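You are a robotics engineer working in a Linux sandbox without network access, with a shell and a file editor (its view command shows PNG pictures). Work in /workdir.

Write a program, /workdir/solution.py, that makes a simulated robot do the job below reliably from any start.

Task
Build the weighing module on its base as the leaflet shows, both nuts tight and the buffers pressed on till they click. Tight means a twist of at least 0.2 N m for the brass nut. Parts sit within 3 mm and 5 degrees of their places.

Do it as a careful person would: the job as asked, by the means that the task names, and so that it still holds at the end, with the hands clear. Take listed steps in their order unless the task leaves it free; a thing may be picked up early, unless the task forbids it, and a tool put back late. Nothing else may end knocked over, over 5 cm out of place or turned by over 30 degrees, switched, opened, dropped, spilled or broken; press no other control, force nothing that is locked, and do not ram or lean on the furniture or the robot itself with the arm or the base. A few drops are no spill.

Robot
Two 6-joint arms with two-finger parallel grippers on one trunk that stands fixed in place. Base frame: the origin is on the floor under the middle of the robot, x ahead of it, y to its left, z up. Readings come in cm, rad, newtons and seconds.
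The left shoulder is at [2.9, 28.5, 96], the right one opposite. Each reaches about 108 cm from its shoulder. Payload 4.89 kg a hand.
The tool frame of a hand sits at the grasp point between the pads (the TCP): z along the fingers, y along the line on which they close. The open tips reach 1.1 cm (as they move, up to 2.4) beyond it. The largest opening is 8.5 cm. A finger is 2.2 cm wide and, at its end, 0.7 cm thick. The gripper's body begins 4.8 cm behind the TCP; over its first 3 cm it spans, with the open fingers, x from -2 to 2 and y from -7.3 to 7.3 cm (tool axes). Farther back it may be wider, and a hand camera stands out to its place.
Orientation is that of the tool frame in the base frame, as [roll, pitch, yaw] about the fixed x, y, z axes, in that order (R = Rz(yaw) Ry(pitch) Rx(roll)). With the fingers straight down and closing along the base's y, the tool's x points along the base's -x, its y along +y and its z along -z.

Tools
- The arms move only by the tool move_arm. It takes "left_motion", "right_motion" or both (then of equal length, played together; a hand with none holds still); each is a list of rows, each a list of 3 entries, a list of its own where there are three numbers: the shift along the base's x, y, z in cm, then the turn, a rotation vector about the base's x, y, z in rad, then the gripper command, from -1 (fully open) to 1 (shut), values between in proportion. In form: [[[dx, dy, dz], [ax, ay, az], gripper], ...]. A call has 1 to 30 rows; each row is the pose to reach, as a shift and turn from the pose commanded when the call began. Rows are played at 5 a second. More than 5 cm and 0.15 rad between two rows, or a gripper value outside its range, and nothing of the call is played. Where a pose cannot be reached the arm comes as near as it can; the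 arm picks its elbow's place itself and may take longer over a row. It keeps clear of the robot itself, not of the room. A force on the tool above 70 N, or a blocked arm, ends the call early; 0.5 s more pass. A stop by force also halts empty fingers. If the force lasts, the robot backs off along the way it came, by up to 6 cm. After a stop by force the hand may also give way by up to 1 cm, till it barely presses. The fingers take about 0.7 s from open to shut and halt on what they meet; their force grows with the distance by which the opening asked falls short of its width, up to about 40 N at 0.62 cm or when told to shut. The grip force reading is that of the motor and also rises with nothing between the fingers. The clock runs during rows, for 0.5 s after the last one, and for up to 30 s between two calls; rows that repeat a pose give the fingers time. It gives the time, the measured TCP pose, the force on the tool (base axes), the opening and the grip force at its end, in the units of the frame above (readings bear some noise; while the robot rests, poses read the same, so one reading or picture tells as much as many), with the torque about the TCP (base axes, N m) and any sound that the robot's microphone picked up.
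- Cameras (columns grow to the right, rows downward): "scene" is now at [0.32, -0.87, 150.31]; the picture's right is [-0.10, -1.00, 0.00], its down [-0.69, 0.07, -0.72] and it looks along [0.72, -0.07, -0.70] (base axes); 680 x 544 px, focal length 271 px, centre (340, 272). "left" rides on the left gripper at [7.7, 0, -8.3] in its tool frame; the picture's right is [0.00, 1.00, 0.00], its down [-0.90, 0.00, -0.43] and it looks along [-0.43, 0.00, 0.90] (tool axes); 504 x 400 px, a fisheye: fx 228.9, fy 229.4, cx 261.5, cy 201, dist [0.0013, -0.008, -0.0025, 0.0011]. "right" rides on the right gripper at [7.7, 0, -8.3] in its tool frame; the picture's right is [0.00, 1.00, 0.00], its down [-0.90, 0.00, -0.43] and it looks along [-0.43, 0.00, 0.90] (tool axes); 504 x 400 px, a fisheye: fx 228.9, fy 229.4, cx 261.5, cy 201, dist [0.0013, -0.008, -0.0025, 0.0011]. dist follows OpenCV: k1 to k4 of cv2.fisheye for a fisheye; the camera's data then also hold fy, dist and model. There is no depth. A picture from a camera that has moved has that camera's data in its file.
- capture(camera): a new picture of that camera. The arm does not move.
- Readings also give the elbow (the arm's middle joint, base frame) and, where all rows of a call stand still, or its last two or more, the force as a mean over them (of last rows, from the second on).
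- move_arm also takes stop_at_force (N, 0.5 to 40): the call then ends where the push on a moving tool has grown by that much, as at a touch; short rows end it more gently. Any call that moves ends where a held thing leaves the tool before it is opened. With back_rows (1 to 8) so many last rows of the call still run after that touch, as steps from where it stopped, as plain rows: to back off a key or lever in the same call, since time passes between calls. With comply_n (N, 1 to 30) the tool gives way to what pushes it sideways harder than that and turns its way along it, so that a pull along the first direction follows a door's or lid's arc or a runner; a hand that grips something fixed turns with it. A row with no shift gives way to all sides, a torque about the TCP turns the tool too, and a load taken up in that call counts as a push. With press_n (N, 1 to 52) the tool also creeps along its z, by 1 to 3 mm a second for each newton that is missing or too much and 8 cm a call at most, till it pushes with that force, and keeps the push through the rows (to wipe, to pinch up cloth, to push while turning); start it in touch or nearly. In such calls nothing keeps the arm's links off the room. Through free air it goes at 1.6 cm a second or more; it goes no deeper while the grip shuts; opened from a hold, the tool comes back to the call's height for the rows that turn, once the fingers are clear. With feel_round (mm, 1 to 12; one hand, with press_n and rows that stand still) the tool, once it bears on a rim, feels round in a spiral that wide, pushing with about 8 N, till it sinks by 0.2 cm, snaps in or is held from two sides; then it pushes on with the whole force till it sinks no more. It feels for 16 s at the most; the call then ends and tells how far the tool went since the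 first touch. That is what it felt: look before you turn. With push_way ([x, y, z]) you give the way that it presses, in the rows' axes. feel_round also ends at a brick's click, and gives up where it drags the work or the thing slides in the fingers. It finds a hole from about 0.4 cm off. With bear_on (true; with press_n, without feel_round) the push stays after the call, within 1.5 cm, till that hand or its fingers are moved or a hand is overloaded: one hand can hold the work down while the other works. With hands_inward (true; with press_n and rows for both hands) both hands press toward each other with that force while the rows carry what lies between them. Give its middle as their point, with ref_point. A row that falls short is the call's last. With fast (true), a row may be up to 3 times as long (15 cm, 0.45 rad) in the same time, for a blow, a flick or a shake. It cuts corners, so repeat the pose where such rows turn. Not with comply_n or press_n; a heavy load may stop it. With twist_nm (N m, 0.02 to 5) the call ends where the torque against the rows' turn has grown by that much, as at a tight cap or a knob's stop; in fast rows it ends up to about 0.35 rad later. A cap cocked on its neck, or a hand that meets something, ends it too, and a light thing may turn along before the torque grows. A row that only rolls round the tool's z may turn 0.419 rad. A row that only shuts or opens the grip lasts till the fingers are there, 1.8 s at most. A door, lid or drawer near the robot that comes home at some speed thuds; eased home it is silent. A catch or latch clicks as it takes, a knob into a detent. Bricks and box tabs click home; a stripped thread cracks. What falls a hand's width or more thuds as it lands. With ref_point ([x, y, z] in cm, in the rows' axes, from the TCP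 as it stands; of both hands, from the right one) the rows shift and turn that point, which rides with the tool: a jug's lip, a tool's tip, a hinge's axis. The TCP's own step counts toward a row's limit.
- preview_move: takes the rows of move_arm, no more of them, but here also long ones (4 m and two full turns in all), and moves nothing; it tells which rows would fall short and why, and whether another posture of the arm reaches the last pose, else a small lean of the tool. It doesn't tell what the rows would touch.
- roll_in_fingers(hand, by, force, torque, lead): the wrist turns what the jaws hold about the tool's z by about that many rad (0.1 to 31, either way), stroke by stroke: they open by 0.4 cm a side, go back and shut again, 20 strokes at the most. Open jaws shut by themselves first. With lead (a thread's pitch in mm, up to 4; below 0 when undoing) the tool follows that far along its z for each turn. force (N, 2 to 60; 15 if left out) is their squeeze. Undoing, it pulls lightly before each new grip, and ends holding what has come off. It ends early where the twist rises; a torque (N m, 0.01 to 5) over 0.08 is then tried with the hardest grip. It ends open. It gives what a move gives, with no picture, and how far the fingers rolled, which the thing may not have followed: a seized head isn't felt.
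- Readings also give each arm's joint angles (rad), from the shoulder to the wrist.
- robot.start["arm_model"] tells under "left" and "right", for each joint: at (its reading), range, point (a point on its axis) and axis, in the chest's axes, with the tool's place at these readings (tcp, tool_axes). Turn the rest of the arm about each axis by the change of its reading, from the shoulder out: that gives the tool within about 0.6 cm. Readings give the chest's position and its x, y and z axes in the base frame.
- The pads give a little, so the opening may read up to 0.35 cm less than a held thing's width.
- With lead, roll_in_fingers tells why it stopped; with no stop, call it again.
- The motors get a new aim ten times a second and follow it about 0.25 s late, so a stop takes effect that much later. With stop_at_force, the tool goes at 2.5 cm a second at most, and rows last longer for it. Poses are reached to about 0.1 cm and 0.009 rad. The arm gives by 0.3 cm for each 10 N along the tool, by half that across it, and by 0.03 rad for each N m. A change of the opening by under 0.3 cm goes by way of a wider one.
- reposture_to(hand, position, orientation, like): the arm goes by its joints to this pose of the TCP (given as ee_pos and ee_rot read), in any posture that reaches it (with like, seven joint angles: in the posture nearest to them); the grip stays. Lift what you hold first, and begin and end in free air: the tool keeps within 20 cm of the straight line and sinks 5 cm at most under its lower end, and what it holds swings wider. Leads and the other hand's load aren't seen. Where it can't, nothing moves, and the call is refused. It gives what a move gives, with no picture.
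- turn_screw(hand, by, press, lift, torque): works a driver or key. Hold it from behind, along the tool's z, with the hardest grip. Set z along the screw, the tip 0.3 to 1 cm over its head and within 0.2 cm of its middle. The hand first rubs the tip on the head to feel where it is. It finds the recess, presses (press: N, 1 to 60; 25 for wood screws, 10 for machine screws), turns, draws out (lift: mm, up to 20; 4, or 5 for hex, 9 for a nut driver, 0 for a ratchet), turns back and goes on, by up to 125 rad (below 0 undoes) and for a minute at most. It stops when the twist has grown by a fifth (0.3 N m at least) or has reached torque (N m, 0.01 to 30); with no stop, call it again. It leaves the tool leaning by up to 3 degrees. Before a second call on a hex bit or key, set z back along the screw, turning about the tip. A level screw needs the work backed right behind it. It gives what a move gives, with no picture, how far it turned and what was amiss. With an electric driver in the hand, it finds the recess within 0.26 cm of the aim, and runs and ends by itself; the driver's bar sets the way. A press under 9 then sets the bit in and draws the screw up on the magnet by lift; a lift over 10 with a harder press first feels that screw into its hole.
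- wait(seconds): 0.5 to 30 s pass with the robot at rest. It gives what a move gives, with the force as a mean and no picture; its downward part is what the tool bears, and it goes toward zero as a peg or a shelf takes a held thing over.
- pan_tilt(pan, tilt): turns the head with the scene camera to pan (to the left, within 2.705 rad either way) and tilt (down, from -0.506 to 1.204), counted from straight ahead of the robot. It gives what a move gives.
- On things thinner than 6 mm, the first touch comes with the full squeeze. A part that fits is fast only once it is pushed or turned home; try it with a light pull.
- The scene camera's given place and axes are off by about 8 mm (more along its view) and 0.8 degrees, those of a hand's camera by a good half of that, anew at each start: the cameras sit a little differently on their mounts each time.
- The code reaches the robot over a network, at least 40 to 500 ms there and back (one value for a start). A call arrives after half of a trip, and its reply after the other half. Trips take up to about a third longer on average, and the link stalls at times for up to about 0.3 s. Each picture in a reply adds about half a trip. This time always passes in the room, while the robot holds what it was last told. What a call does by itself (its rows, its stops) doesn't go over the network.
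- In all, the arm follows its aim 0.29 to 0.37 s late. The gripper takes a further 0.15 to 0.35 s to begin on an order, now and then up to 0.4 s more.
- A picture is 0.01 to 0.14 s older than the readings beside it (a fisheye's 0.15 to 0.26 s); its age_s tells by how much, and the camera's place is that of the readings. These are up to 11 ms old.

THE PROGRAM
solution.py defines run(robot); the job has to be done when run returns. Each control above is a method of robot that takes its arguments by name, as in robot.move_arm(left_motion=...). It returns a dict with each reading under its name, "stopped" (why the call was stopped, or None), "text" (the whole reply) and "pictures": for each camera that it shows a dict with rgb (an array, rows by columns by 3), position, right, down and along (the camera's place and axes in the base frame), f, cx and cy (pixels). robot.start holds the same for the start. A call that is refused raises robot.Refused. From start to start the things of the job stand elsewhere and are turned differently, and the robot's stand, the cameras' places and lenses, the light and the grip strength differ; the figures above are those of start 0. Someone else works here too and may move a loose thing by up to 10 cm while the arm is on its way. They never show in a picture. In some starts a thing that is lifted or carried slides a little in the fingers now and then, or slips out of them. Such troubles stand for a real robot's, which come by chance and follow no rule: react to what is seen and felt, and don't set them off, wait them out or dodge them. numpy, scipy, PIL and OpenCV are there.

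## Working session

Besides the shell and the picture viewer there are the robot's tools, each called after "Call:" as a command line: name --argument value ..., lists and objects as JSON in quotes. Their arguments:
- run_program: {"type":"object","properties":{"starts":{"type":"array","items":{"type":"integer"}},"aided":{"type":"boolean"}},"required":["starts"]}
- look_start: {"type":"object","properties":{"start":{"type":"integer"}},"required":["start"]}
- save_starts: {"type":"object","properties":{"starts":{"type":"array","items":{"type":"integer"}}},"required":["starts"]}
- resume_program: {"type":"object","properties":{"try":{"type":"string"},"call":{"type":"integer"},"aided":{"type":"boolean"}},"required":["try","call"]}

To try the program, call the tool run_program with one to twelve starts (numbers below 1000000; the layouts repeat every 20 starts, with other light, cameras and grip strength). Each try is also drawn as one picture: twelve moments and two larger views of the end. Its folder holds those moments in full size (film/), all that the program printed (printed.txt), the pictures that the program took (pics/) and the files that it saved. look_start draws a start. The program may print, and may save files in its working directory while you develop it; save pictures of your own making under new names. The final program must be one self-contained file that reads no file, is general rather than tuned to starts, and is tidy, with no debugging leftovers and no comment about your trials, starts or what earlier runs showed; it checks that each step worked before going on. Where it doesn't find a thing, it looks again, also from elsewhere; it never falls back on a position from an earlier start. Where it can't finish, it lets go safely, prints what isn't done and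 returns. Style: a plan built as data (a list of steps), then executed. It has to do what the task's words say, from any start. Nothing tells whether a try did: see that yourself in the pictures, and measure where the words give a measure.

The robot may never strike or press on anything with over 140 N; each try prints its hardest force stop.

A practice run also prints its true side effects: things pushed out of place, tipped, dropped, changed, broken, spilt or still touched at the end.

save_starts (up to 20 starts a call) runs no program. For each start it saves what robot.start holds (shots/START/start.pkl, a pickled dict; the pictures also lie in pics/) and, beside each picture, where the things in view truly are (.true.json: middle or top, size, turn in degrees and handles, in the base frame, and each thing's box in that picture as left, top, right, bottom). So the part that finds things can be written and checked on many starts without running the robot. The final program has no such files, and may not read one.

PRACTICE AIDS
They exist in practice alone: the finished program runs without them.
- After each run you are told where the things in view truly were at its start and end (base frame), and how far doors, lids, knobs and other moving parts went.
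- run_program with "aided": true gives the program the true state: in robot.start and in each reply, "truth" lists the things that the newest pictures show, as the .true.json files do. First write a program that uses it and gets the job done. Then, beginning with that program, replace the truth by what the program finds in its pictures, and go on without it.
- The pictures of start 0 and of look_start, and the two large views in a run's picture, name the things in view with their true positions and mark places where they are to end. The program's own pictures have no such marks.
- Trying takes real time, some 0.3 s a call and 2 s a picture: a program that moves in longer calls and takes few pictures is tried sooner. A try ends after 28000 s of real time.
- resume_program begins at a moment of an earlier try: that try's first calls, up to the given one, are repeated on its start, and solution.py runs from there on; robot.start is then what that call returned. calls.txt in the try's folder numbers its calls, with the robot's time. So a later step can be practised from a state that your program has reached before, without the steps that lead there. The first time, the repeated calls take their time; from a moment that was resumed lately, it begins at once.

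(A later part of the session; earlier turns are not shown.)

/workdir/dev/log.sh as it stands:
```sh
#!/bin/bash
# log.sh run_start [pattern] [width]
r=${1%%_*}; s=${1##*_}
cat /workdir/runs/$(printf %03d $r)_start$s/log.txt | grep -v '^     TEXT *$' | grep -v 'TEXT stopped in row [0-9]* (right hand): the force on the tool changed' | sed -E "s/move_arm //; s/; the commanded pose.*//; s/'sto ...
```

```bash
cd /workdir/dev && cat p2_parts.py p4_arm.py p5_bench.py p8_run.py
```

```text
# ----------------------------------------------------------------------------
# The parts. Each has its foot at z = 0 and its length along x.
# ----------------------------------------------------------------------------

PIN, HOLE = 0.3, 0.34
PLATE = 1.4    # height of the base's top face
CORNERS = [(x, y) for x in (5.0, -5.0) for y in (4.5, -4.5)]


@dataclass(frozen=True)
class Grip:
    """A place to hold a standing part: the pads lie along `yaw`, `width` apart, their tips at height `z`."""
    x: float
    y: float
    z: float
    yaw: float
    width: float
    cost: float = 0.0
    for_fitting: bool = True    # near enough to the holes to push the part home


def grips_all_round(z, width):
    return [Grip(0, 0, z, yaw, width) for yaw in np.arange(0, math.pi - 0.01, math.pi / 10)]


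@dataclass(frozen=True)
class Look:
    """What to go by in a picture. Of a shiny part, only the face that is turned up shows in the part's colour."""
    edges: Shape
    outline: Shape
    up: tuple = (0, 0, 0)


@dataclass(eq=False)
class Kind:
    name: str
    colour: str
    looks: list
    period: float                # turn about z that changes nothing; 0 if round
    grips: list = ()
    waist: float = 0.5           # height of the middle of the faces that the grips take
    flat_grips: list = ()        # x, y and thickness of places to pinch foot and top
    holes: tuple = (0, 0, 0)     # midway between the holes that take the pins

    def __post_init__(self):
        self.shape = self.looks[0].edges
        self.surface = self.shape.surface(0.8)
        self.low, self.high = self.shape.bounds()
        self.middle = (self.low + self.high) / 2
        self.radius = norm(self.high[:2])

    def look(self, pose):
        return max(self.looks, key=lambda look: pose[2, :3] @ look.up)


def slab(half_x, half_y, z0, z1, step=Shape.STEP):
    return Shape().prism(rectangle(half_x, half_y), z0, z1, step).box(-half_x, half_x, -half_y, half_y, z0, z1)


def base_kind():
    shape = slab(10.5, 6.5, 0.4, PLATE, 0.3)
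    shape.round(-7.2, 0, PLATE, 5.5, PIN).round(-5.0, 0, PLATE, 3.9, PIN).round(3.2, 0, PLATE, 2.3, 0.65)
    return Kind("base", "slate", [Look(shape, slab(10.5, 6.5, 0.4, PLATE, 0.3))], 2 * math.pi)


def spacer_kind():
    shape = slab(2.2, 1.5, 0, 1.0).circle(-1.1, 0, 1.0, HOLE).circle(1.1, 0, 1.0, HOLE)
    grips = [Grip(0, 0, 0.18, 0, 3.0), Grip(0, 0, 0.18, math.pi / 2, 4.4, 0.3)]
    return Kind("spacer block", "blue", [Look(shape, shape)], math.pi, grips, flat_grips=[(0, 0.5, 1.0), (0, -0.5, 1.0)])


def cell_kind():
    def look(up, across):
        middle = np.array([0, 1.5 * up[1], 1.1 + 1.1 * up[2]])
        corners = [middle + (x, 0, 0) + side * np.array(across) for x, side in rectangle(6.7, 1)]
        edges = Shape().face(corners).box(-6.7, 6.7, -1.5, 1.5, 0, 2.2).round(3.0, 0, 2.2, 3.7, PIN).round(5.2, 0, 2.2, 5.1, PIN)
        if up[2]:
            edges.circle(-5.2, 0, middle[2], HOLE).circle(-3.0, 0, middle[2], HOLE).loop(rectangle(1.6, 1.2), 2.35)
        skin = np.array(corners + [corners[0] - 0.01 * np.array(up)])
        return Look(edges, Shape().face(corners).box(*np.c_[skin.min(0), skin.max(0)].ravel()), up)

    looks = [look((0, 0, side), (0, 1.5, 0)) for side in (1, -1)] + [look((0, side, 0), (0, 0, 1.1)) for side in (1, -1)]
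    grips = [Grip(x, 0, 0.3, 0, 3.0, abs(x) / 4, x < -3) for x in (0, -2, 2, -4.1, 4.1)]
    return Kind("load cell", "steel", looks, 2 * math.pi, grips, 1.1, [(0, 0, 2.35), (-2.9, 0, 2.2)], (-4.1, 0, 0))


def nut_kind():
    shape = Shape().round(0, 0, 0.55, 1.6, 1.325).round(0, 0, 0, 0.39, 0.6)
    shape.circle(0, 0, 0.55, 1.325).circle(0, 0, 1.6, 1.325).circle(0, 0, 1.6, 0.32).circle(0, 0, 0, 0.6).circle(0, 0, 0, 0.32)
    return Kind("brass nut", "brass", [Look(shape, shape)], 0, grips_all_round(0.35, 2.65), 1.075, [(0, 0, 1.6)])


def carrier_kind():
    half = [(-5.8, -5.4), (-4.2, -5.4), (-4.2, -1.5), (4.2, -1.5), (4.2, -5.4), (5.8, -5.4)]
    corners = half + [(-x, -y) for x, y in half]
    shape, outline = Shape(), Shape()
    for body in (shape, outline):
        body.prism(corners, 0, 1.0, 0.22).box(-5.8, 5.8, -1.5, 1.5, 0, 1.0)
        body.box(-5.8, -4.2, -5.4, 5.4, 0, 1.0).box(4.2, 5.8, -5.4, 5.4, 0, 1.0)
    for x in (-2.2, 0, 2.2):
        shape.circle(x, 0, 1.0, HOLE)
    for x, y in CORNERS:
        shape.round(x, y, 1.0, 1.9, PIN)
    by_arms = [Grip(x, y * 0.65, 0.18, math.pi / 2, 1.6, 2.0, False) for x, y in CORNERS]
    flat_grips = [(x, 0, 1.0) for x in (-5, 0, 5)]
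    return Kind("pan carrier", "red", [Look(shape, outline)], math.pi, [Grip(0, 0, 0.18, 0, 3.0)] + by_arms, flat_grips=flat_grips)


def buffer_kind():
    shape = Shape().round(0, 0, 0, 2.1, 0.89).round(0, 0, 2.1, 3.1, 0.54, 0.21)
    shape.circle(0, 0, 0, 0.89).circle(0, 0, 2.1, 0.89).circle(0, 0, 3.1, 0.21)
    return Kind("pan buffer", "black", [Look(shape, shape)], 0, grips_all_round(0.5, 1.78), 1.1, [(0, 0, 3.1)])


def pan_kind():
    shape = Shape().loop(rectangle(7, 6), 2.0, 0.3).loop(rectangle(6.7, 5.7), 2.0, 0.3).box(-7, 7, -6, 6, 0, 0.5)
    for side in (-1, 1):
        shape.box(*sorted((6.7 * side, 7 * side)), -6, 6, 0, 2.0).box(-7, 7, *sorted((5.7 * side, 6 * side)), 0, 2.0)
    for x, y in CORNERS:
        shape.circle(x, y, 0.5, 0.58)
    rim = Shape().loop(rectangle(7, 6), 2.0, 0.3).box(-7, 7, -6, 6, 1.99, 2.0)
    by_walls = [Grip(0, y, 0.72, 0, 0.3) for y in (-5.85, 5.85)] + [Grip(x, 0, 0.72, math.pi / 2, 0.3, 0.2) for x in (-6.85, 6.85)]
    flat_grips = [(grip.x, grip.y, 2.0) for grip in by_walls]
    return Kind("weighing pan", "steel", [Look(shape, rim, (0, 0, 1))], math.pi, by_walls, 1.2, flat_grips)


BASE, SPACER, CELL, NUT = base_kind(), spacer_kind(), cell_kind(), nut_kind()
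CARRIER, BUFFER, PAN = carrier_kind(), buffer_kind(), pan_kind()
LOOSE_KINDS = (PAN, CELL, CARRIER, SPACER, NUT, BUFFER)


@dataclass(eq=False)
class Part:
    kind: Kind
    pose: np.ndarray
    score: float = 1.0
    fallen: bool = False    # it does not simply stand on the bench

    @property
    def centre(self):
        return apply(self.pose, self.kind.middle)

    def covers(self, point):
        """Whether the part takes up that place, seen from above."""
        above, below = apply(inverse(self.pose), [(*point[:2], 999), (*point[:2], 0)])
        return bool(self.kind.shape.hides(above, below[None], 0.4)[0])

    def holds(self, points, depth):
        """Which of the points lie that deep inside the part."""
        return self.kind.shape.contains(apply(inverse(self.pose), points), -depth, self.kind is BASE)

    def is_near(self, points, margin):
        """Which of the points lie within `margin` of the part, or under it where it is level."""
        size, centre = norm(self.kind.high - self.kind.middle) + margin, self.centre
        near = (np.abs(points[:, :2] - centre[:2]) < size).all(1) & (points[:, 2] < centre[2] + size)
        if near.any():
            near[near] = self.kind.shape.contains(apply(inverse(self.pose), points[near]), margin, tilt_of(self.pose) < 0.3)
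        return near


def distance(a, b):
    return math.hypot(a[0] - b[0], a[1] - b[1])


# ----------------------------------------------------------------------------
# The gripper, in the tool frame
# ----------------------------------------------------------------------------

FULL_OPENING = 8.5


def tip_reach(opening):
    """How far the fingertips reach beyond the TCP; they swing on an arc."""
    return 0.95 * math.sqrt(5.7 ** 2 - (opening / 2 - 0.55) ** 2) - 3.01


def finger_shape(opening):
    tip, shape = tip_reach(opening), Shape()
    for side in (-1, 1):
        for half_x, y0, y1, z0, z1 in ((1.1, 0, 0.75, 3.75, 0), (0.8, 0.7, 1.5, 4, 0.8), (1.9, 0.2, 2.6, 7, 3.2)):
            span = sorted((side * (opening / 2 + y0), side * (opening / 2 + y1)))
            shape.box(-half_x, half_x, *span, tip - z0, tip - z1)
    return shape


# ----------------------------------------------------------------------------
# An arm
# ----------------------------------------------------------------------------


class Arm:
    ROW_SHIFT, ROW_TURN = 4.0, 0.14
    WRIST_LIMIT = 2.92
    REST_AHEAD, REST_ASIDE = 52.0, 46.0    # where a hand waits while the other works

    def __init__(self, robot, name):
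        self.robot, self.name, self.reply = robot, name, robot.start
        self.aim, self.grip = self.pose, -1.0
        self.held, self.width = None, 0.0    # the part in the fingers, posed in the tool frame, and its width there
        self.sounds = ""
        self.camera = Camera(robot.start["pictures"][name], self.pose)
        model = robot.start["arm_model"][name]
        points, axes = np.array(model["point"]), np.array(model["axis"])

        def link(a, b):
            return norm(np.cross(points[b] - points[a], axes[1]))

        self.shoulder = points[0] + robot.start["chest position"]
        self.span = link(1, 3) + link(3, 4)
        self.wrist_link = link(4, 6) if link(5, 6) < 1 else abs((points[6] - points[5]) @ axes[5])
        self.hand_length = norm(np.cross(np.array(model["tcp"]) - points[5], axes[5]))
        self.side_step = float((points[5] - points[0]) @ axes[1])

    def read(self, name):
        return self.reply[f"{self.name}_{name}"]

    @property
    def side(self):
        return math.copysign(1, self.shoulder[1])

    @property
    def pose(self):
        return frame(self.read("ee_pos"), Rotation.from_euler("xyz", self.read("ee_rot")).as_rotvec())

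    @property
    def opening(self):
        return self.read("grip_width")

    @property
    def gripping(self):
        return self.held is not None and self.opening > max(self.width - 0.6, 0.08)

    def posture(self, pose):
        """For a tool pose: the forearm's end, the arm's heading and the wrist's roll."""
        fx, fy, fz = fingers = pose[:3, 2]
        wrist = pose[:3, 3] - self.hand_length * fingers - self.shoulder
        heading = math.atan2(wrist[1], wrist[0]) - math.asin(self.side_step / max(math.hypot(*wrist[:2]), 20))
        c, s = math.cos(heading), math.sin(heading)
        outward = np.array([-fz * c, -fz * s, fx * c + fy * s]) / math.hypot(fz, fx * c + fy * s)
        forearm = wrist - self.side_step * np.array([-s, c, 0]) - self.wrist_link * outward
        return forearm, heading, math.atan2(pose[:3, 1] @ -outward, pose[:3, 0] @ -outward)

    def wrist_joints(self, pose):
        """The middles of the wrist's housings."""
        forearm, heading, _ = self.posture(pose)
        end = self.shoulder + forearm
        return np.array([end, end + self.side_step * np.array([-math.sin(heading), math.cos(heading), 0]),
                         pose[:3, 3] - self.hand_length * pose[:3, 2]])

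    def slack(self, pose):
        """How much farther the arm could stretch, or bring its wrist toward the waiting hand."""
        x, y = pose[:2, 3] - self.hand_length * pose[:2, 2]
        apart = 0.5 * (x - self.REST_AHEAD) + 0.87 * (self.side * y + self.REST_ASIDE)
        return min(self.span - norm(self.posture(pose)[0]), apart - 22)

    def roll(self, pose):
        return self.posture(pose)[2]

    def reaches(self, pose, slack=0.5):
        return self.slack(pose) > slack and abs(self.roll(pose)) < self.WRIST_LIMIT

    def within_reach(self, pose, slack=1.0):
        """The pose, drawn in toward the shoulder as far as the arm needs."""
        inward = self.shoulder[:2] - pose[:2, 3]
        while self.slack(pose) < slack:
            pose = shifted(pose, *(0.3 * inward / norm(inward)))
        return pose

    def unwound(self, pose):
        """A tool pose as position, lean and the yaw that the wrist gets to without passing its stop."""
        axis = np.cross((0, 0, -1), pose[:3, 2])
        lean = axis / (norm(axis) + 1e-12) * math.acos(np.clip(-pose[2, 2], -1, 1))
        yaw = yaw_of(frame(turn=-lean) @ pose @ inverse(FINGERS_DOWN))
        _, heading, roll = self.posture(pose)
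        return np.r_[pose[:3, 3], lean, heading + roll + wrap(yaw - heading - roll)]

    def path(self, *poses, step=ROW_SHIFT):
        """The poses of the rows that lead from the first tool pose through the others."""
        rows = []
        for a, b in zip(map(self.unwound, poses), map(self.unwound, poses[1:])):
            turn = math.hypot(norm(b[3:6] - a[3:6]), b[6] - a[6]) * 1.05
            count = math.ceil(max(norm(b[:3] - a[:3]) / step, turn / self.ROW_TURN, 1e-3))
            rows += [frame(p[:3], p[3:6]) @ flat(0, 0, 0, p[6]) @ FINGERS_DOWN for p in np.linspace(a, b, count + 1)[1:]]
        return rows

    def play(self, poses, **options):
        """Go through the poses in as few calls as may be. Tells whether the hand got through them."""
        while poses:
            count = next((k for k, pose in enumerate(poses[:30]) if norm(turn_between(self.aim, pose)) > 2.8), 30)
            batch, poses = poses[:count], poses[count:]
            rows = [[(pose[:3, 3] - self.aim[:3, 3]).tolist(), turn_between(self.aim, pose).tolist(), self.grip] for pose in batch]
            self.reply = self.robot.move_arm(**{f"{self.name}_motion": rows}, **options)
            self.aim = batch[-1]
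            self.sounds += f" {self.reply.get('heard', '')}"
            short = norm(self.pose[:3, 3] - self.aim[:3, 3])
            if self.reply["stopped"] or short > 2.5:
                self.aim = self.pose
                return False
            if short > 0.4 or norm(turn_between(self.aim, self.pose)) > 0.03:
                self.aim = self.pose
                poses = poses and self.path(self.aim, poses[0]) + poses[1:]
        return True

    def move(self, *goals, step=ROW_SHIFT, **options):
        """A move through free air; where it ends also corrects what the arm is thought to aim at."""
        poses = self.path(self.aim, *goals, step=step)
        arrived = self.play(poses + poses[-1:] * 2, **options)
        self.aim = blend(self.aim, self.pose, 0.5)
        return arrived

    def press(self, force, poses=None, **options):
        """Push along the fingers with that force, standing still or while going through the poses."""
        self.play(poses or [self.aim] * 2, press_n=force, **options)
        self.aim = self.pose

    def use(self, control, **arguments):
        """Call one of the robot's other controls for this hand."""
        self.reply = getattr(self.robot, control)(hand=self.name, **arguments)
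        self.aim = self.pose
        return self.reply

    def work_fingers(self, opening):
        """Open the fingers that wide; 0 shuts them."""
        grip = float(np.clip(1 - 2 * opening / FULL_OPENING, -1, 1))
        if grip != self.grip:
            self.grip = grip
            self.play([self.aim] * 2)


# ----------------------------------------------------------------------------
# What stands on the bench, and where the gripper has room
# ----------------------------------------------------------------------------

WORK_AREA = (58.0, 112.0, -72.0, 34.0)     # the stretch in front of the robot that is searched
USUAL_BENCH_HEIGHT = 74.0                  # a first guess; the base's edges give the true one
HAND = (Shape().box(-2, 2, -7.3, 7.3, -7.8, -4.8).box(-3.8, 3.8, -6.5, 6.5, -12, -7.8).box(-4, 4, -4, 4, -18, -12)
        .box(-5.5, 5.5, -5.5, 5.5, -30, -18).box(3, 9.7, -2.2, 2.2, -12, -7))
HAND_BODY = HAND.surface(1.3)
WRIST_SIZE = 6.5


@functools.lru_cache(None)
def finger_points(opening):
    return finger_shape(opening).surface(0.6)


def region_about(point, half):
    return point[0] - half, point[0] + half, point[1] - half, point[1] + half


class Bench:
    MAP_STEP = 0.5
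    MAP_AREA = (45.0, 130.0, -95.0, 50.0)

    def __init__(self):
        self.z = USUAL_BENCH_HEIGHT
        self.loose, self.built = [], {}
        self.astray = []    # parts that were let go or lost from view, each where it last was
        self.in_vain = []   # tool poses in which a grasp or a drag has been tried
        self.plain = self.to_edge = self.to_tall = self.to_clutter = None

    @property
    def module(self):
        return list(self.built.values())

    @property
    def fallen(self):
        return [part for part in self.loose if part.fallen]

    def move_module(self, pose):
        """The base is at this pose now, and all that is built on it has gone along."""
        base, pose = self.built["base"], flat(*pose[:3, 3], yaw_of(pose))
        for part in self.module[1:]:
            part.pose = pose @ inverse(base.pose) @ part.pose
        base.pose = pose

    def lose(self, part):
        self.loose.remove(part)
        self.astray.append(part)

    def count(self, kind):
        return sum(part.kind is kind for part in self.module + self.loose)

    def tries_like(self, tool):
        return sum(norm(tried[:3, 3] - tool[:3, 3]) < 0.8 and np.trace(tried[:3, :3].T @ tool[:3, :3]) > 2.95 for tried in self.in_vain)

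    def points(self):
        return grid_points(*WORK_AREA, self.z, 1.0).reshape(-1, 3)

    def map_out(self, views):
        """Find the bench's edge, and whatever stands on it that is none of the parts."""
        points = grid_points(*self.MAP_AREA, self.z, self.MAP_STEP)
        bare, other = np.zeros(points.shape[:2], bool), np.zeros(points.shape[:2], bool)
        for view in views:
            shown = view.shows(points.reshape(-1, 3), self.module + self.loose).reshape(bare.shape)
            shown &= np.linalg.norm(points - view.pose[:3, 3], axis=2) < 62
            tint = sample(view.tint("bench"), view.pixels(points))
            bare |= shown & (tint > 0.5)
            other |= shown & (tint < 0.5)
        _, labels = cv2.connectedComponents(cv2.morphologyEx(np.uint8(bare), cv2.MORPH_OPEN, np.ones((3, 3))))
        top = labels == 1 + np.bincount(labels.ravel())[1:].argmax()
        hull = cv2.fillConvexPoly(np.zeros(bare.shape, np.uint8), cv2.convexHull(cv2.findNonZero(np.uint8(top))), 1)
        self.to_edge = cv2.distanceTransform(hull, cv2.DIST_L2, 5) * self.MAP_STEP
        by_parts = ~self.is_apart(points.reshape(-1, 3), 2.5).reshape(bare.shape)
        self.plain = cv2.erode(cv2.morphologyEx(np.uint8(top | by_parts) & hull, cv2.MORPH_CLOSE, np.ones((5, 5))), np.ones((3, 3)))
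        strange = np.uint8(other & ~bare & (self.to_edge > 1.5))
        clutter = cv2.morphologyEx(strange, cv2.MORPH_OPEN, np.ones((2, 2)))
        clutter.flat[~self.is_apart(points.reshape(-1, 3), 1.5)] = 0
        self.to_clutter = cv2.distanceTransform(1 - clutter, cv2.DIST_L2, 5) * self.MAP_STEP
        tall = cv2.morphologyEx(strange, cv2.MORPH_OPEN, np.ones((5, 5)))
        _, labels, stats, _ = cv2.connectedComponentsWithStats(tall)
        tall = (labels > 0) & (stats[labels, cv2.CC_STAT_AREA] * self.MAP_STEP ** 2 > 220)
        self.to_tall = cv2.distanceTransform(np.uint8(~tall), cv2.DIST_L2, 5) * self.MAP_STEP

    def avoid(self, spot):
        """Put nothing down near this spot."""
        points = grid_points(*self.MAP_AREA, self.z, self.MAP_STEP)
        self.to_clutter = np.minimum(self.to_clutter, np.linalg.norm(points[..., :2] - spot[:2], axis=2) - 3)

    def look_up(self, chart, points):
        cells = np.rint((np.atleast_2d(points)[:, :2] - self.MAP_AREA[::2]) / self.MAP_STEP).astype(int)
        cells = np.clip(cells, 0, np.array(chart.shape) - 1)
        return chart[cells[:, 0], cells[:, 1]]

    def is_apart(self, points, margin, but=()):
        """Which of the points keep `margin` from the module and the loose parts."""
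        apart = np.ones(len(points), bool)
        for part in self.module + self.loose:
            if part not in but:
                apart &= ~part.is_near(points, margin)
        return apart

    def is_free(self, points, margin, but=()):
        """Whether the points keep `margin` from all that stands on the bench."""
        if self.to_tall is not None:
            leaning_back = 0.2 * (points[:, 2] - self.z)
            if (self.look_up(self.to_tall, points - leaning_back[:, None] * (1, 0, 0)) < margin + 0.5).any():
                return False
        return self.is_apart(points, margin, but).all()

    def room(self, arm, tool, opening, but=(), margins=(1.0, 0.5, 0.2)):
        """The first of the margins that the fingers keep from everything; 0 if they keep none, or hand or wrist would touch."""
        fingers, body, wrist = apply(tool, finger_points(round(opening, 1))), apply(tool, HAND_BODY), arm.wrist_joints(tool)
        if fingers[:, 2].min() < self.z + 0.02 or body[:, 2].min() < self.z + 0.8 or wrist[:, 2].min() < self.z + WRIST_SIZE + 4:
            return 0.0
        if not self.is_free(body, 0.6) or not self.is_free(wrist, WRIST_SIZE):
            return 0.0
        return next((margin for margin in margins if self.is_free(fingers, margin, but)), 0.0)

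    def add_sightings(self, view, region):
        """Bring the list of standing parts up to date with a picture of that region."""
        def overlaps(part, others):
            return any(other.covers(part.centre) or part.covers(other.centre) for other in others)

        fixed, seen = self.module + self.fallen, []
        for kind in LOOSE_KINDS:
            if sum(part.kind is kind for part in self.module) < NEEDED[kind]:
                for part in detect(view, kind, self.z, region, fixed):
                    surer = [other for other in self.loose if other.kind is not kind and other.score > part.score]
                    if not overlaps(part, fixed + seen + surer):
                        seen.append(part)
        self.loose = [part for part in self.loose if not overlaps(part, seen) and not self.is_gone(view, part)] + seen

    def is_gone(self, view, part):
        """Whether the picture shows bare bench where the part was."""
        points = part.centre + np.array([[0, 0, 0], [0.5, 0, 0], [-0.5, 0, 0], [0, 0.5, 0], [0, -0.5, 0]])
        return not part.fallen and view.shows(points).all() and sample(view.tint("bench"), view.pixels(points)).mean() > 0.6


def run(robot):
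    job, undone = Job(robot), list(PLAN)
    try:
        if job.attempt("getting to know the bench", job.prepare, 3):
            while undone and job.attempt(undone[0].name, lambda: job.fit_part(undone[0])):
                undone.pop(0)
    finally:
        job.finish()
        print(f"Not done: {', '.join(step.name for step in undone)}." if undone else "The module is built.")
```

```bash
cd /workdir/dev && cat lg.sh && ./lg.sh 21_52 95 235 . 230 | head -170
```

```text
#!/bin/bash
# lg.sh run_start from to [pattern]: compact log between two call numbers
./log.sh $1 . 600 | awk -v a=$2 -v b=$3 'match($0,/^  \[[0-9]+\]/){n=substr($0,4,RLENGTH-4)+0} n>=a && n<=b' | grep -v -E '^     TEXT (row|the right|fingers)|^  truth $|^[a-z ]+[0-9]?: the |look (right|left) for' | grep -E "${4:-.}" | sed -E 's/ g=[0-9.]+//; s/t=([0-9]+)\.[0-9] ([rl]) n=[0-9]+ +/t\1 \2 /; s/.press_n.: ([0-9]+), .feel_round.: /FEEL\1 /; s/the right tool went since the first touch/went/; s/, /,/g; s/ r=\[/ r[/; s/ p=\[/ [/' | cut -c1-${5:-200}
  truth spacer block [86.0,6.4,74.5] yaw 45.0 tilt 0
  sight True (86.13,6.58,74.01) yaw 44.1 tilt 0.0
  [96] t256 r [85.97,6.41,76.76] r[3.14,0.202,-2.377] F=[-0.17,-0.02,-0.02] M=[0.02,-0.02,-0.02] w=3.0  
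  [97] t258 r {saf: 12} [85.98,6.44,78.71] r[3.14,0.202,-2.377] F=[0.09,0.14,-0.27] M=[-0.01,-0.03,0.02] w=3.0  
  pick True 3.0
== line_up lower spacer (checkpoint 97)
  [98] t260 r [87.52,2.26,84.17] r[-3.136,0.185,-2.07] F=[-0.6,0.9,0.5] M=[-0.06,-0.01,-0.09] w=0.0 row 8: the held thing left the tool
!! Trouble in travel at call 98: the hand was stopped on its way: row 8: the held thing left the tool
== lower spacer (checkpoint 98)
  [99] t262 r [87.52,2.2,90.05] r[-3.136,0.187,-2.079] F=[-0.03,-0.15,0.53] M=[-0.04,0.01,-0.03] w=0.0  
  [100] t264 r [87.52,2.2,90.05] r[-3.136,0.187,-2.079] F=[0.15,-0.1,0.12] M=[-0.02,0.01,0.04] w=8.48  
  [101] t271 r [52.02,-45.97,99.96] r[-3.14,0.0,3.138] F=[-0.29,-0.38,-0.21] M=[-0.02,0.01,0.0] w=8.48  
  [102] t276 l [86.29,3.27,91.41] r[3.14,-0.003,2.84] F=[0.54,-0.36,-0.24] M=[0.01,0.01,0.03] w=8.52  
  truth spacer block [86.1,5.5,74.5] yaw 54.0 tilt 0
  [104] t281 l [88.08,5.77,91.09] r[3.14,0.298,1.438] F=[0.02,-0.1,-0.09] M=[0.01,0.02,0.0] w=8.52  
  truth spacer block [86.1,5.5,74.5] yaw 54.0 tilt 0
  [106] t285 l [82.2,4.19,90.55] r[-3.138,0.454,2.84] F=[-0.17,0.01,0.13] M=[0.01,-0.01,0.0] w=8.52  
  truth spacer block [86.1,5.5,74.5] yaw 54.0 tilt 0
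  [108] t289 l [84.85,0.13,91.13] r[-3.141,0.3,-2.047] F=[-0.3,0.26,0.08] M=[0.02,-0.01,0.0] w=8.52  
  truth spacer block [86.1,5.5,74.5] yaw 54.0 tilt 0
  [110] t293 l [83.97,4.11,91.48] r[-3.138,0.103,-0.747] F=[-0.13,-0.03,0.14] M=[0.0,-0.02,0.02] w=8.52  
  truth spacer block [86.1,5.5,74.5] yaw 54.0 tilt 0
  study spacer block [87.6  2.4] True centre [86.11  5.47 74.51] (86.11,5.47,74.01) yaw 54.1 tilt 0.0 up [0. 0. 1.] s0.76 stands TRUTH [80.0,-8.6,74.5] yaw 142.0 tilt 0; [86.1,5.5,74.5] yaw 54.0 tilt 0
  choose right direct spacer block (86.11,5.47,74.01) yaw 54.1 tilt 0.0 cost 0.89 lean 0.20 w 3.0 open 4.8
  [112] t303 l [51.95,45.94,99.95] r[3.14,0.0,-3.14] F=[-0.49,0.51,0.09] M=[-0.02,0.01,0.0] w=8.52  
  [113] t310 r [85.36,4.43,81.61] r[3.14,0.197,-2.206] F=[0.24,0.18,-0.52] M=[0.02,0.01,-0.01] w=8.48  
  [114] t311 r [85.37,4.43,81.62] r[3.14,0.197,-2.206] F=[0.23,0.04,0.07] M=[0.01,-0.01,0.02] w=4.74  
  truth spacer block [86.1,5.5,74.5] yaw 54.0 tilt 0
  sight True (86.15,5.59,74.01) yaw 53.8 tilt 0.0
  [116] t314 r [85.4,4.64,81.61] r[3.14,0.197,-2.206] F=[-0.1,0.02,-0.22] M=[0.0,0.02,0.02] w=4.78  
  [117] t318 r {saf: 8} [86.07,5.31,76.69] r[-3.136,0.201,-2.205] F=[0.26,-0.12,0.02] M=[0.02,-0.01,-0.02] w=4.76  
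  truth spacer block [86.1,5.5,74.5] yaw 54.0 tilt 0
  sight True (86.15,5.61,74.01) yaw 54.0 tilt 0.0
  [119] t321 r [86.07,5.32,76.7] r[-3.136,0.201,-2.205] F=[-0.09,-0.05,0.04] M=[-0.01,0.0,0.0] w=2.96  
  [120] t323 r {saf: 12} [86.09,5.4,78.74] r[-3.136,0.201,-2.205] F=[-0.17,-0.03,0.02] M=[0.0,0.02,0.03] w=2.96  
  pick True 2.96
== line_up lower spacer (checkpoint 120)
  [121] t326 r [90.3,-5.2,84.03] r[3.14,0.2,-1.573] F=[0.0,-0.21,-0.16] M=[-0.02,-0.01,-0.03] w=2.96  
  truth spacer block [90.3,-5.1,81.8] yaw 90.0 tilt 0
  hold moved [ 0.091  0.064 -0.003] [-0.    -0.003  0.006] agree 0.93 0.76 centre [90.29 -4.96 81.87]
  [123] t328 r [90.3,-5.12,83.04] r[3.14,0.2,-1.573] F=[0.15,0.14,-0.28] M=[0.02,0.01,-0.03] w=2.96  
  truth spacer block [90.3,-5.0,80.8] yaw 90.0 tilt 0
  hold moved [ 0.     0.007 -0.003] [-0.    -0.002 -0.001] agree 0.94 0.76 centre [90.31 -4.88 80.86]
  [125] t330 r [90.31,-5.12,82.73] r[3.14,0.2,-1.573] F=[0.21,0.06,-0.5] M=[-0.06,0.03,0.02] w=2.96  
  [126] t334 r {saf: 6} [90.25,-5.02,80.93] r[-3.135,0.192,-1.572] F=[0.4,0.9,0.7] M=[0.0,0.02,-0.02] w=2.96 row 15: FORCE
  lower gap 2.83
  [127] t341 r {FEEL10 3} [90.13,-4.93,78.1] r[-3.131,0.19,-1.569] F=[-0.42,0.23,5.74] M=[0.0,-0.05,0.06] w=2.96 row 2: SANK
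  [128] t343 r {saf: 6} [90.14,-4.92,78.12] r[-3.14,0.19,-1.571] F=[0.13,0.08,0.26] M=[-0.04,-0.04,-0.01] w=2.96  
  [129] t344 r {saf: 3} [90.15,-4.92,78.12] r[-3.14,0.19,-1.571] F=[-0.2,0.9,1.1] M=[-0.04,-0.03,0.03] w=2.96 row 3: FORCE
  fitted,off home [-0.154  0.138  0.017] [-0.005 -0.     0.002]
  [130] t346 r [90.15,-4.92,78.12] r[-3.14,0.19,-1.571] F=[0.12,-0.12,-0.03] M=[0.0,-0.02,0.02] w=4.24  
  [131] t348 r [90.21,-5.17,79.63] r[-3.14,0.19,-1.571] F=[-0.24,-0.19,0.34] M=[0.01,0.02,-0.02] w=4.24  
  [132] t350 r [90.19,-6.27,85.06] r[-3.14,0.19,-1.571] F=[-0.05,-0.23,0.24] M=[0.0,-0.04,-0.03] w=4.24  
  truth spacer block [90.2,-4.9,75.9] yaw 90.0 tilt 0
  [134] t354 r [89.01,-6.51,86.01] r[3.138,0.005,-3.075] F=[0.24,-0.01,0.12] M=[0.01,-0.04,-0.01] w=4.24  
  truth spacer block [90.2,-4.9,75.9] yaw 90.0 tilt 0
  inspect lower spacer err (-0.05,-0.02,0.11) yaw -0.1 tilt 0.0 score 0.95 in base frame (-6.15,-0.02,1.40) yaw -0.1 tilt 0.0 world (90.22,-4.82,75.41) yaw -90.6 tilt 0.0
== load cell (checkpoint 135)
  choose right direct load cell (74.33,18.34,74.01) yaw 142.1 tilt 0.0 cost 2.01 lean 0.20 w 3.0 open 4.8
  [136] t359 r [76.61,16.66,81.67] r[-3.14,0.204,2.482] F=[0.18,0.21,-0.44] M=[0.01,0.0,0.0] w=4.24  
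  [137] t360 r [76.61,16.65,81.67] r[-3.14,0.204,2.482] F=[-0.04,0.28,-0.13] M=[-0.03,-0.01,0.0] w=4.85  
  truth load cell [74.3,18.1,76.5] yaw 142.0 tilt 0
  sight True (74.38,18.18,74.01) yaw 141.9 tilt 0.0
  [139] t363 r [76.59,16.43,81.69] r[-3.14,0.204,2.482] F=[0.25,0.0,-0.04] M=[0.01,-0.03,-0.01] w=4.85  
  [140] t367 r {saf: 8} [77.41,15.7,76.85] r[3.136,0.199,2.471] F=[0.03,0.32,0.05] M=[-0.01,-0.02,0.01] w=4.85  
  truth load cell [74.3,18.1,76.5] yaw 142.0 tilt 0
  sight True (74.42,18.20,74.01) yaw 141.9 tilt 0.0
  [142] t370 r [77.41,15.69,76.86] r[3.138,0.199,2.471] F=[0.36,-0.31,0.0] M=[-0.01,0.03,0.01] w=3.0  
  [143] t372 r {saf: 12} [77.45,15.69,78.83] r[-3.141,0.198,2.472] F=[-0.28,-0.35,-1.67] M=[-0.05,-0.06,0.0] w=3.0  
  pick True 3.0
== line_up load cell (checkpoint 143)
  [144] t377 r [90.27,-5.02,84.34] r[3.139,0.197,-1.581] F=[-0.14,0.01,-2.29] M=[0.12,-0.01,0.02] w=3.0  
  truth load cell [90.2,-9.0,84.0] yaw -90.0 tilt 0
  hold moved [ 0.031  0.092 -0.078] [ 0.002 -0.002  0.005] agree 0.81 0.60 centre [90.19 -8.93 84.12]
  [146] t379 r [90.31,-4.99,83.08] r[-3.137,0.197,-1.571] F=[0.43,-0.1,-2.15] M=[0.1,0.0,0.01] w=3.0  
  truth load cell [90.3,-9.0,82.8] yaw -90.0 tilt 1
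  hold moved [ 0.005 -0.002 -0.021] [ 0.002 -0.003 -0.001] agree 0.82 0.60 centre [90.28 -8.95 82.91]
  [148] t381 r [90.31,-4.96,82.76] r[3.136,0.194,-1.573] F=[-0.07,-0.1,-2.14] M=[0.07,-0.01,0.0] w=3.0  
  [149] t384 r {saf: 6} [90.29,-5.01,81.02] r[3.136,0.194,-1.573] F=[-0.4,-0.4,0.1] M=[0.11,0.0,-0.01] w=3.0 row 14: FORCE
  lower gap 1.88
  [150] t391 r {FEEL10 3} [90.18,-4.96,79.23] r[3.138,0.141,-1.567] F=[-1.95,-0.13,3.85] M=[0.17,-0.01,-0.02] w=3.0 row 2: SANK
  [151] t392 r {saf: 6} [90.17,-5.07,79.22] r[3.14,0.19,-1.574] F=[0.65,1.45,0.27] M=[-0.15,-0.04,0.07] w=3.0  
  [152] t394 r {saf: 3} [90.17,-5.07,79.21] r[3.14,0.19,-1.576] F=[-0.3,0.2,-0.7] M=[0.03,-0.01,0.01] w=3.0 row 4: FORCE
  fitted,off home [-0.149 -0.072  0.071] [-0.005 -0.001 -0.001]
  [153] t395 r [90.17,-5.09,79.21] r[-3.141,0.199,-1.574] F=[0.01,0.1,-0.21] M=[-0.05,0.03,-0.04] w=4.18  
  [154] t397 r [90.22,-5.39,80.66] r[-3.141,0.199,-1.574] F=[-0.16,0.03,-0.13] M=[-0.02,-0.02,0.0] w=4.18  
  [155] t399 r [90.11,-6.35,85.2] r[-3.141,0.199,-1.574] F=[-0.01,-0.26,0.1] M=[0.02,-0.02,-0.02] w=4.18  
  truth load cell [90.2,-9.1,78.9] yaw -90.0 tilt 0
  [157] t403 r [89.76,-10.03,89.03] r[3.138,0.002,-3.074] F=[0.09,-0.18,-0.14] M=[0.01,-0.01,-0.03] w=4.18  
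  truth load cell [90.2,-9.1,78.9] yaw -90.0 tilt 0
  inspect load cell err (0.05,-0.02,0.24) yaw -0.2 tilt 1.3 score 0.79 in base frame (-1.95,-0.02,2.40) yaw -0.2 tilt 0.0 world (90.20,-9.02,76.41) yaw -90.7 tilt 0.0
== lower nut (checkpoint 158)
  choose right direct brass nut (75.04,-20.85,74.01) yaw 0.0 tilt 0.0 cost 0.22 lean 0.05 w 2.65 open 4.5
  [159] t408 r [75.25,-20.91,81.68] r[3.14,-0.051,3.142] F=[0.27,0.32,-0.6] M=[0.01,-0.01,-0.02] w=4.18  
  [160] t409 r [75.24,-20.9,81.7] r[3.14,-0.051,3.142] F=[-0.09,0.09,-0.08] M=[0.0,-0.01,0.02] w=4.46  
  truth brass nut [73.4,-29.4,74.8] yaw -118.0 tilt 0; brass nut [75.0,-20.8,74.8] yaw 103.0 tilt 0
  sight True (75.11,-20.71,74.01) yaw 0.0 tilt 0.0
  [162] t411 r [75.45,-20.68,81.83] r[3.14,-0.051,3.142] F=[0.16,0.11,0.07] M=[-0.02,0.0,0.01] w=4.46  
  [163] t415 r {saf: 8} [75.19,-20.7,76.75] r[3.14,-0.051,3.142] F=[-0.09,-0.1,-0.06] M=[0.0,-0.03,-0.01] w=4.46  
  truth brass nut [73.4,-29.4,74.8] yaw -118.0 tilt 0; brass nut [75.0,-20.8,74.8] yaw 103.0 tilt 0
  sight True (75.16,-20.69,74.01) yaw 0.0 tilt 0.0
  [165] t417 r [75.2,-20.71,76.77] r[3.14,-0.051,3.142] F=[0.4,-0.11,0.14] M=[-0.01,-0.01,0.0] w=2.63  
  [166] t419 r {saf: 12} [75.24,-20.7,78.75] r[3.14,-0.051,3.142] F=[-0.25,0.07,-0.43] M=[0.0,0.02,0.0] w=2.63  
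  pick True 2.63
== line_up lower nut (checkpoint 166)
  [167] t425 r [89.38,-4.58,84.26] r[-3.133,-0.042,-0.453] F=[-1.1,-0.1,-0.1] M=[0.03,0.01,0.01] w=2.63  
  [168] t426 r [90.26,-3.77,84.25] r[-3.14,-0.051,-0.325] F=[-0.08,-0.22,-0.59] M=[-0.01,-0.02,0.01] w=2.63  
  truth brass nut [90.4,-3.8,82.3] yaw -95.0 tilt 0
  hold moved [0.055 0.042 0.003] [ 0. -0. -0.] agree 0.91 0.67 centre [90.4  -3.74 82.3 ]
  [170] t428 r [90.13,-3.72,83.06] r[-3.138,-0.051,-0.325] F=[0.05,-0.08,-0.64] M=[0.04,0.0,0.01] w=2.63  
  truth brass nut [90.3,-3.8,81.1] yaw -95.0 tilt 0
  hold moved [ 0.003  0.004 -0.005] [-0. -0. -0.] agree 0.90 0.67 centre [90.29 -3.74 81.12]
  [172] t430 r [90.14,-3.62,82.74] r[-3.138,-0.05,-0.318] F=[0.09,0.11,-0.19] M=[0.02,-0.01,0.0] w=2.63  
  [173] t432 r {saf: 6} [90.03,-3.72,81.95] r[3.141,-0.049,-0.318] F=[-0.3,1.0,1.0] M=[-0.02,-0.01,-0.01] w=2.63 row 10: FORCE
  lower gap 0.60
  [174] t434 r {'press_n': 5,'twist_nm': 0.15} [90.11,-3.66,81.95] r[3.142,-0.049,-0.834] F=[-0.3,1.0,3.3] M=[0.04,0.03,0.02] w=2.63  
  [175] t437 r {saf: 6} [90.11,-3.66,81.95] r[3.142,-0.049,-0.836] F=[-0.2,-1.0,-1.7] M=[-0.03,0.01,0.04] w=2.63 row 9: FORCE
  [176] t=496.3 roll_in_fingers r n=0 {'hand': 'right','by': 31,'lead': 1.0,'torque': 0.3} [90.15,-3.73,81.73] r[-3.129,-0.046,-1.056] F=[0.73,0.42,0.22] M=[-0.02,0.0,0.0] w=4.04  {'fingers rolled': 5.411,'strokes': 9}
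  [177] t=562.6 roll_in_fingers r n=0 {'hand': 'right','by': 31,'lead': 1.0,'torque': 0.3} [90.2,-3.59,81.6] r[-3.133,-0.046,-0.934] F=[0.68,-0.23,0.04] M=[0.0,-0.02,0.04] w=4.04  {'fingers rolled': 7.435,'strokes': 8}
  [178] t=585.4 roll_in_fingers r n=0 {'hand': 'right','by': 31,'lead': 1.0,'torque': 0.3} [90.12,-3.76,81.47] r[-3.136,-0.052,-0.86] F=[-4.1,-1.9,0.4] M=[0.04,-0.09,-0.02] w=2.59 the arm has no room for the strokes {'fingers roll
  [179] t=653.0 roll_in_fingers r n=0 {'hand': 'right','by': 31,'lead': 1.0,'torque': 0.3} [90.21,-3.76,81.32] r[-3.126,-0.056,-1.172] F=[0.4,0.36,-0.19] M=[0.06,0.0,0.03] w=3.94  {'fingers rolled': 7.854,'strokes': 8}
  [180] t654 r [90.13,-3.74,81.32] r[-3.127,-0.056,-1.172] F=[-1.82,-0.38,0.16] M=[-0.03,0.06,0.02] w=2.6  
  [181] t655 r [90.13,-3.74,81.32] r[-3.126,-0.052,-1.202] F=[0.0,3.4,0.5] M=[-0.01,0.09,-0.02] w=2.6  
  [182] t657 r [90.12,-3.75,81.32] r[-3.126,-0.052,-1.234] F=[5.4,5.9,-0.4] M=[-0.08,0.19,0.05] w=2.6  
  [183] t658 r [90.12,-3.74,81.32] r[-3.124,-0.052,-1.262] F=[3.1,5.1,-0.4] M=[0.04,0.24,0.04] w=2.6  
  [184] t659 r [90.12,-3.75,81.32] r[-3.122,-0.051,-1.292] F=[6.8,5.0,-0.1] M=[-0.02,0.19,0.03] w=2.6  
  [185] t660 r [90.12,-3.74,81.32] r[-3.121,-0.052,-1.318] F=[4.5,3.4,0.2] M=[-0.01,0.29,0.03] w=2.6  
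  [186] t662 r [90.13,-3.75,81.32] r[-3.118,-0.047,-1.354] F=[3.1,3.3,-0.4] M=[0.02,0.28,0.0] w=2.6  
  [187] t663 r [90.12,-3.75,81.31] r[-3.117,-0.047,-1.381] F=[4.3,4.7,1.1] M=[0.01,0.26,0.02] w=2.6  
  [188] t664 r [90.12,-3.75,81.31] r[-3.115,-0.047,-1.415] F=[5.8,4.0,0.6] M=[0.04,0.34,0.03] w=2.6  
  [189] t665 r [90.13,-3.75,81.31] r[-3.116,-0.047,-1.442] F=[2.8,5.3,-0.4] M=[0.0,0.16,0.05] w=2.6  
  [190] t666 r [90.12,-3.75,81.31] r[-3.114,-0.047,-1.469] F=[5.3,4.8,0.5] M=[0.02,0.26,0.01] w=2.6  
  [191] t668 r [90.12,-3.75,81.3] r[-3.112,-0.047,-1.506] F=[3.5,4.5,-0.6] M=[0.02,0.36,0.04] w=2.6  
  [192] t669 r [90.12,-3.75,81.3] r[-3.11,-0.045,-1.533] F=[5.2,5.2,0.3] M=[0.01,0.29,0.02] w=2.6  
  [193] t=731.8 roll_in_fingers r n=0 {'hand': 'right','by': 31,'lead': 1.0,'torque': 0.3} [89.95,-3.73,81.03] r[3.138,-0.059,-0.908] F=[0.92,0.59,-0.06] M=[-0.01,-0.01,-0.03] w=4.02  {'fingers rolled': 5.184,'strokes': 9}
  [194] t733 r [89.96,-3.73,81.03] r[3.14,-0.059,-0.908] F=[-0.33,-0.03,-0.05] M=[0.03,-0.05,0.01] w=2.61  
  [195] t734 r [89.96,-3.73,81.03] r[3.14,-0.059,-0.937] F=[-0.6,-0.6,0.3] M=[0.01,-0.01,-0.03] w=2.61  
  [196] t735 r [89.96,-3.72,81.03] r[3.14,-0.059,-0.972] F=[0.7,0.3,-0.5] M=[0.03,0.02,0.05] w=2.61  
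  [197] t737 r [89.96,-3.73,81.02] r[-3.14,-0.056,-1.002] F=[1.9,0.2,0.5] M=[0.06,-0.01,0.03] w=2.61  
  [198] t738 r [89.96,-3.72,81.02] r[-3.14,-0.056,-1.028] F=[0.1,-0.1,-0.9] M=[-0.03,-0.01,0.04] w=2.61  
  [199] t739 r [89.96,-3.72,81.02] r[-3.14,-0.056,-1.058] F=[0.9,0.3,-0.5] M=[0.0,0.0,0.04] w=2.61  
  [200] t740 r [89.96,-3.72,81.02] r[-3.14,-0.056,-1.087] F=[2.5,0.8,-0.5] M=[-0.02,0.02,0.05] w=2.61  
  [201] t742 r [89.96,-3.73,81.01] r[-3.131,-0.056,-1.122] F=[3.0,2.4,0.0] M=[-0.08,0.03,0.0] w=2.61  
  [202] t743 r [89.96,-3.72,81.01] r[-3.131,-0.056,-1.148] F=[1.8,0.7,-0.1] M=[-0.03,0.01,0.02] w=2.61  
  [203] t744 r [89.96,-3.72,81.01] r[-3.131,-0.056,-1.18] F=[1.6,0.8,0.5] M=[0.01,0.0,0.02] w=2.61  
  [204] t745 r [89.97,-3.72,81.01] r[-3.131,-0.056,-1.206] F=[2.3,2.0,0.1] M=[0.0,0.02,0.01] w=2.61  
  [205] t746 r [89.96,-3.73,81.01] r[-3.13,-0.052,-1.237] F=[7.3,2.3,0.9] M=[-0.07,0.07,0.03] w=2.61  
  [206] t748 r [89.97,-3.72,81.01] r[-3.126,-0.052,-1.27] F=[3.3,2.4,-0.1] M=[0.0,0.07,0.03] w=2.61  
  [207] t=812.9 roll_in_fingers r n=0 {'hand': 'right','by': 31,'lead': 1.0,'torque': 0.3} [90.07,-3.68,81.12] r[-3.122,-0.056,-1.26] F=[0.41,0.15,-0.42] M=[0.0,-0.01,-0.01] w=3.93  {'fingers rolled': 7.278,'strokes': 8}
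  [208] t814 r [89.96,-3.71,81.12] r[-3.128,-0.052,-1.26] F=[-2.91,-1.71,0.43] M=[-0.11,0.06,0.04] w=2.56  
  [209] t815 r [89.96,-3.71,81.11] r[-3.128,-0.048,-1.29] F=[-4.5,-2.6,1.8] M=[-0.15,0.0,0.03] w=2.56  
  [210] t817 r [89.96,-3.71,81.11] r[-3.127,-0.051,-1.321] F=[-1.6,-1.1,1.2] M=[-0.01,0.28,-0.01] w=2.56  
  [211] t819 r [89.96,-3.71,81.11] r[-3.124,-0.047,-1.354] F=[-2.3,0.9,0.3] M=[-0.16,0.24,0.02] w=2.56  
  [212] t820 r [89.96,-3.71,81.11] r[-3.125,-0.047,-1.381] F=[-3.5,-0.7,0.9] M=[-0.03,0.32,0.0] w=2.56  
  [213] t821 r [89.96,-3.71,81.11] r[-3.122,-0.045,-1.414] F=[-3.5,-1.1,0.4] M=[0.01,0.34,0.02] w=2.56  
  [214] t822 r [89.96,-3.71,81.11] r[-3.122,-0.045,-1.443] F=[-2.0,-1.7,0.8] M=[0.0,0.36,0.0] w=2.56  
  [215] t824 r [89.96,-3.71,81.11] r[-3.121,-0.045,-1.47] F=[-0.1,0.7,0.7] M=[0.02,0.36,0.0] w=2.56  
  [216] t825 r [89.97,-3.71,81.11] r[-3.119,-0.042,-1.505] F=[-4.0,-0.5,0.8] M=[0.03,0.32,-0.06] w=2.56  
  [217] t826 r [89.97,-3.71,81.11] r[-3.119,-0.042,-1.531] F=[-0.7,0.0,0.9] M=[-0.01,0.29,0.03] w=2.56  
  [218] t827 r [89.97,-3.71,81.11] r[-3.117,-0.042,-1.566] F=[0.9,1.7,1.7] M=[0.02,0.33,0.05] w=2.56  
  [219] t829 r [89.97,-3.71,81.11] r[-3.115,-0.042,-1.59] F=[0.9,-2.1,0.7] M=[-0.02,0.33,0.02] w=2.56  
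  [220] t830 r [89.96,-3.71,81.1] r[-3.114,-0.042,-1.628] F=[0.5,-2.3,1.1] M=[-0.04,0.33,0.04] w=2.56  
  [221] t=860.0 roll_in_fingers r n=0 {'hand': 'right','by': 31,'lead': 1.0,'torque': 0.3} [89.96,-3.76,81.07] r[-3.131,-0.044,-1.292] F=[0.34,0.06,0.43] M=[-0.05,-0.02,-0.01] w=4.03 the twist at the wrist rose to the torque asked
  [222] t862 r [89.97,-3.76,81.07] r[-3.131,-0.042,-1.291] F=[0.26,0.02,-0.04] M=[-0.1,-0.06,0.0] w=2.57  
  [223] t863 r [89.96,-3.74,81.07] r[-3.13,-0.043,-1.314] F=[6.8,1.4,0.0] M=[-0.01,0.01,0.31] w=2.64  
  fitted,off home [-0.149 -0.062 -0.275] [ 0.014 -0.003 -0.993]
  [224] t865 r [89.96,-3.75,81.07] r[-3.129,-0.042,-1.314] F=[0.6,0.45,-0.06] M=[0.01,0.0,0.03] w=3.94  
  [225] t867 r [89.86,-3.77,82.59] r[-3.126,-0.042,-1.323] F=[-0.01,-0.07,-0.24] M=[-0.02,0.01,-0.01] w=3.94  
  [226] t870 r [88.89,-4.09,84.89] r[-3.126,-0.042,-1.323] F=[0.11,0.07,0.09] M=[0.05,0.01,-0.01] w=3.94  
  truth brass nut [90.0,-3.8,79.4] yaw -118.0 tilt 0
```

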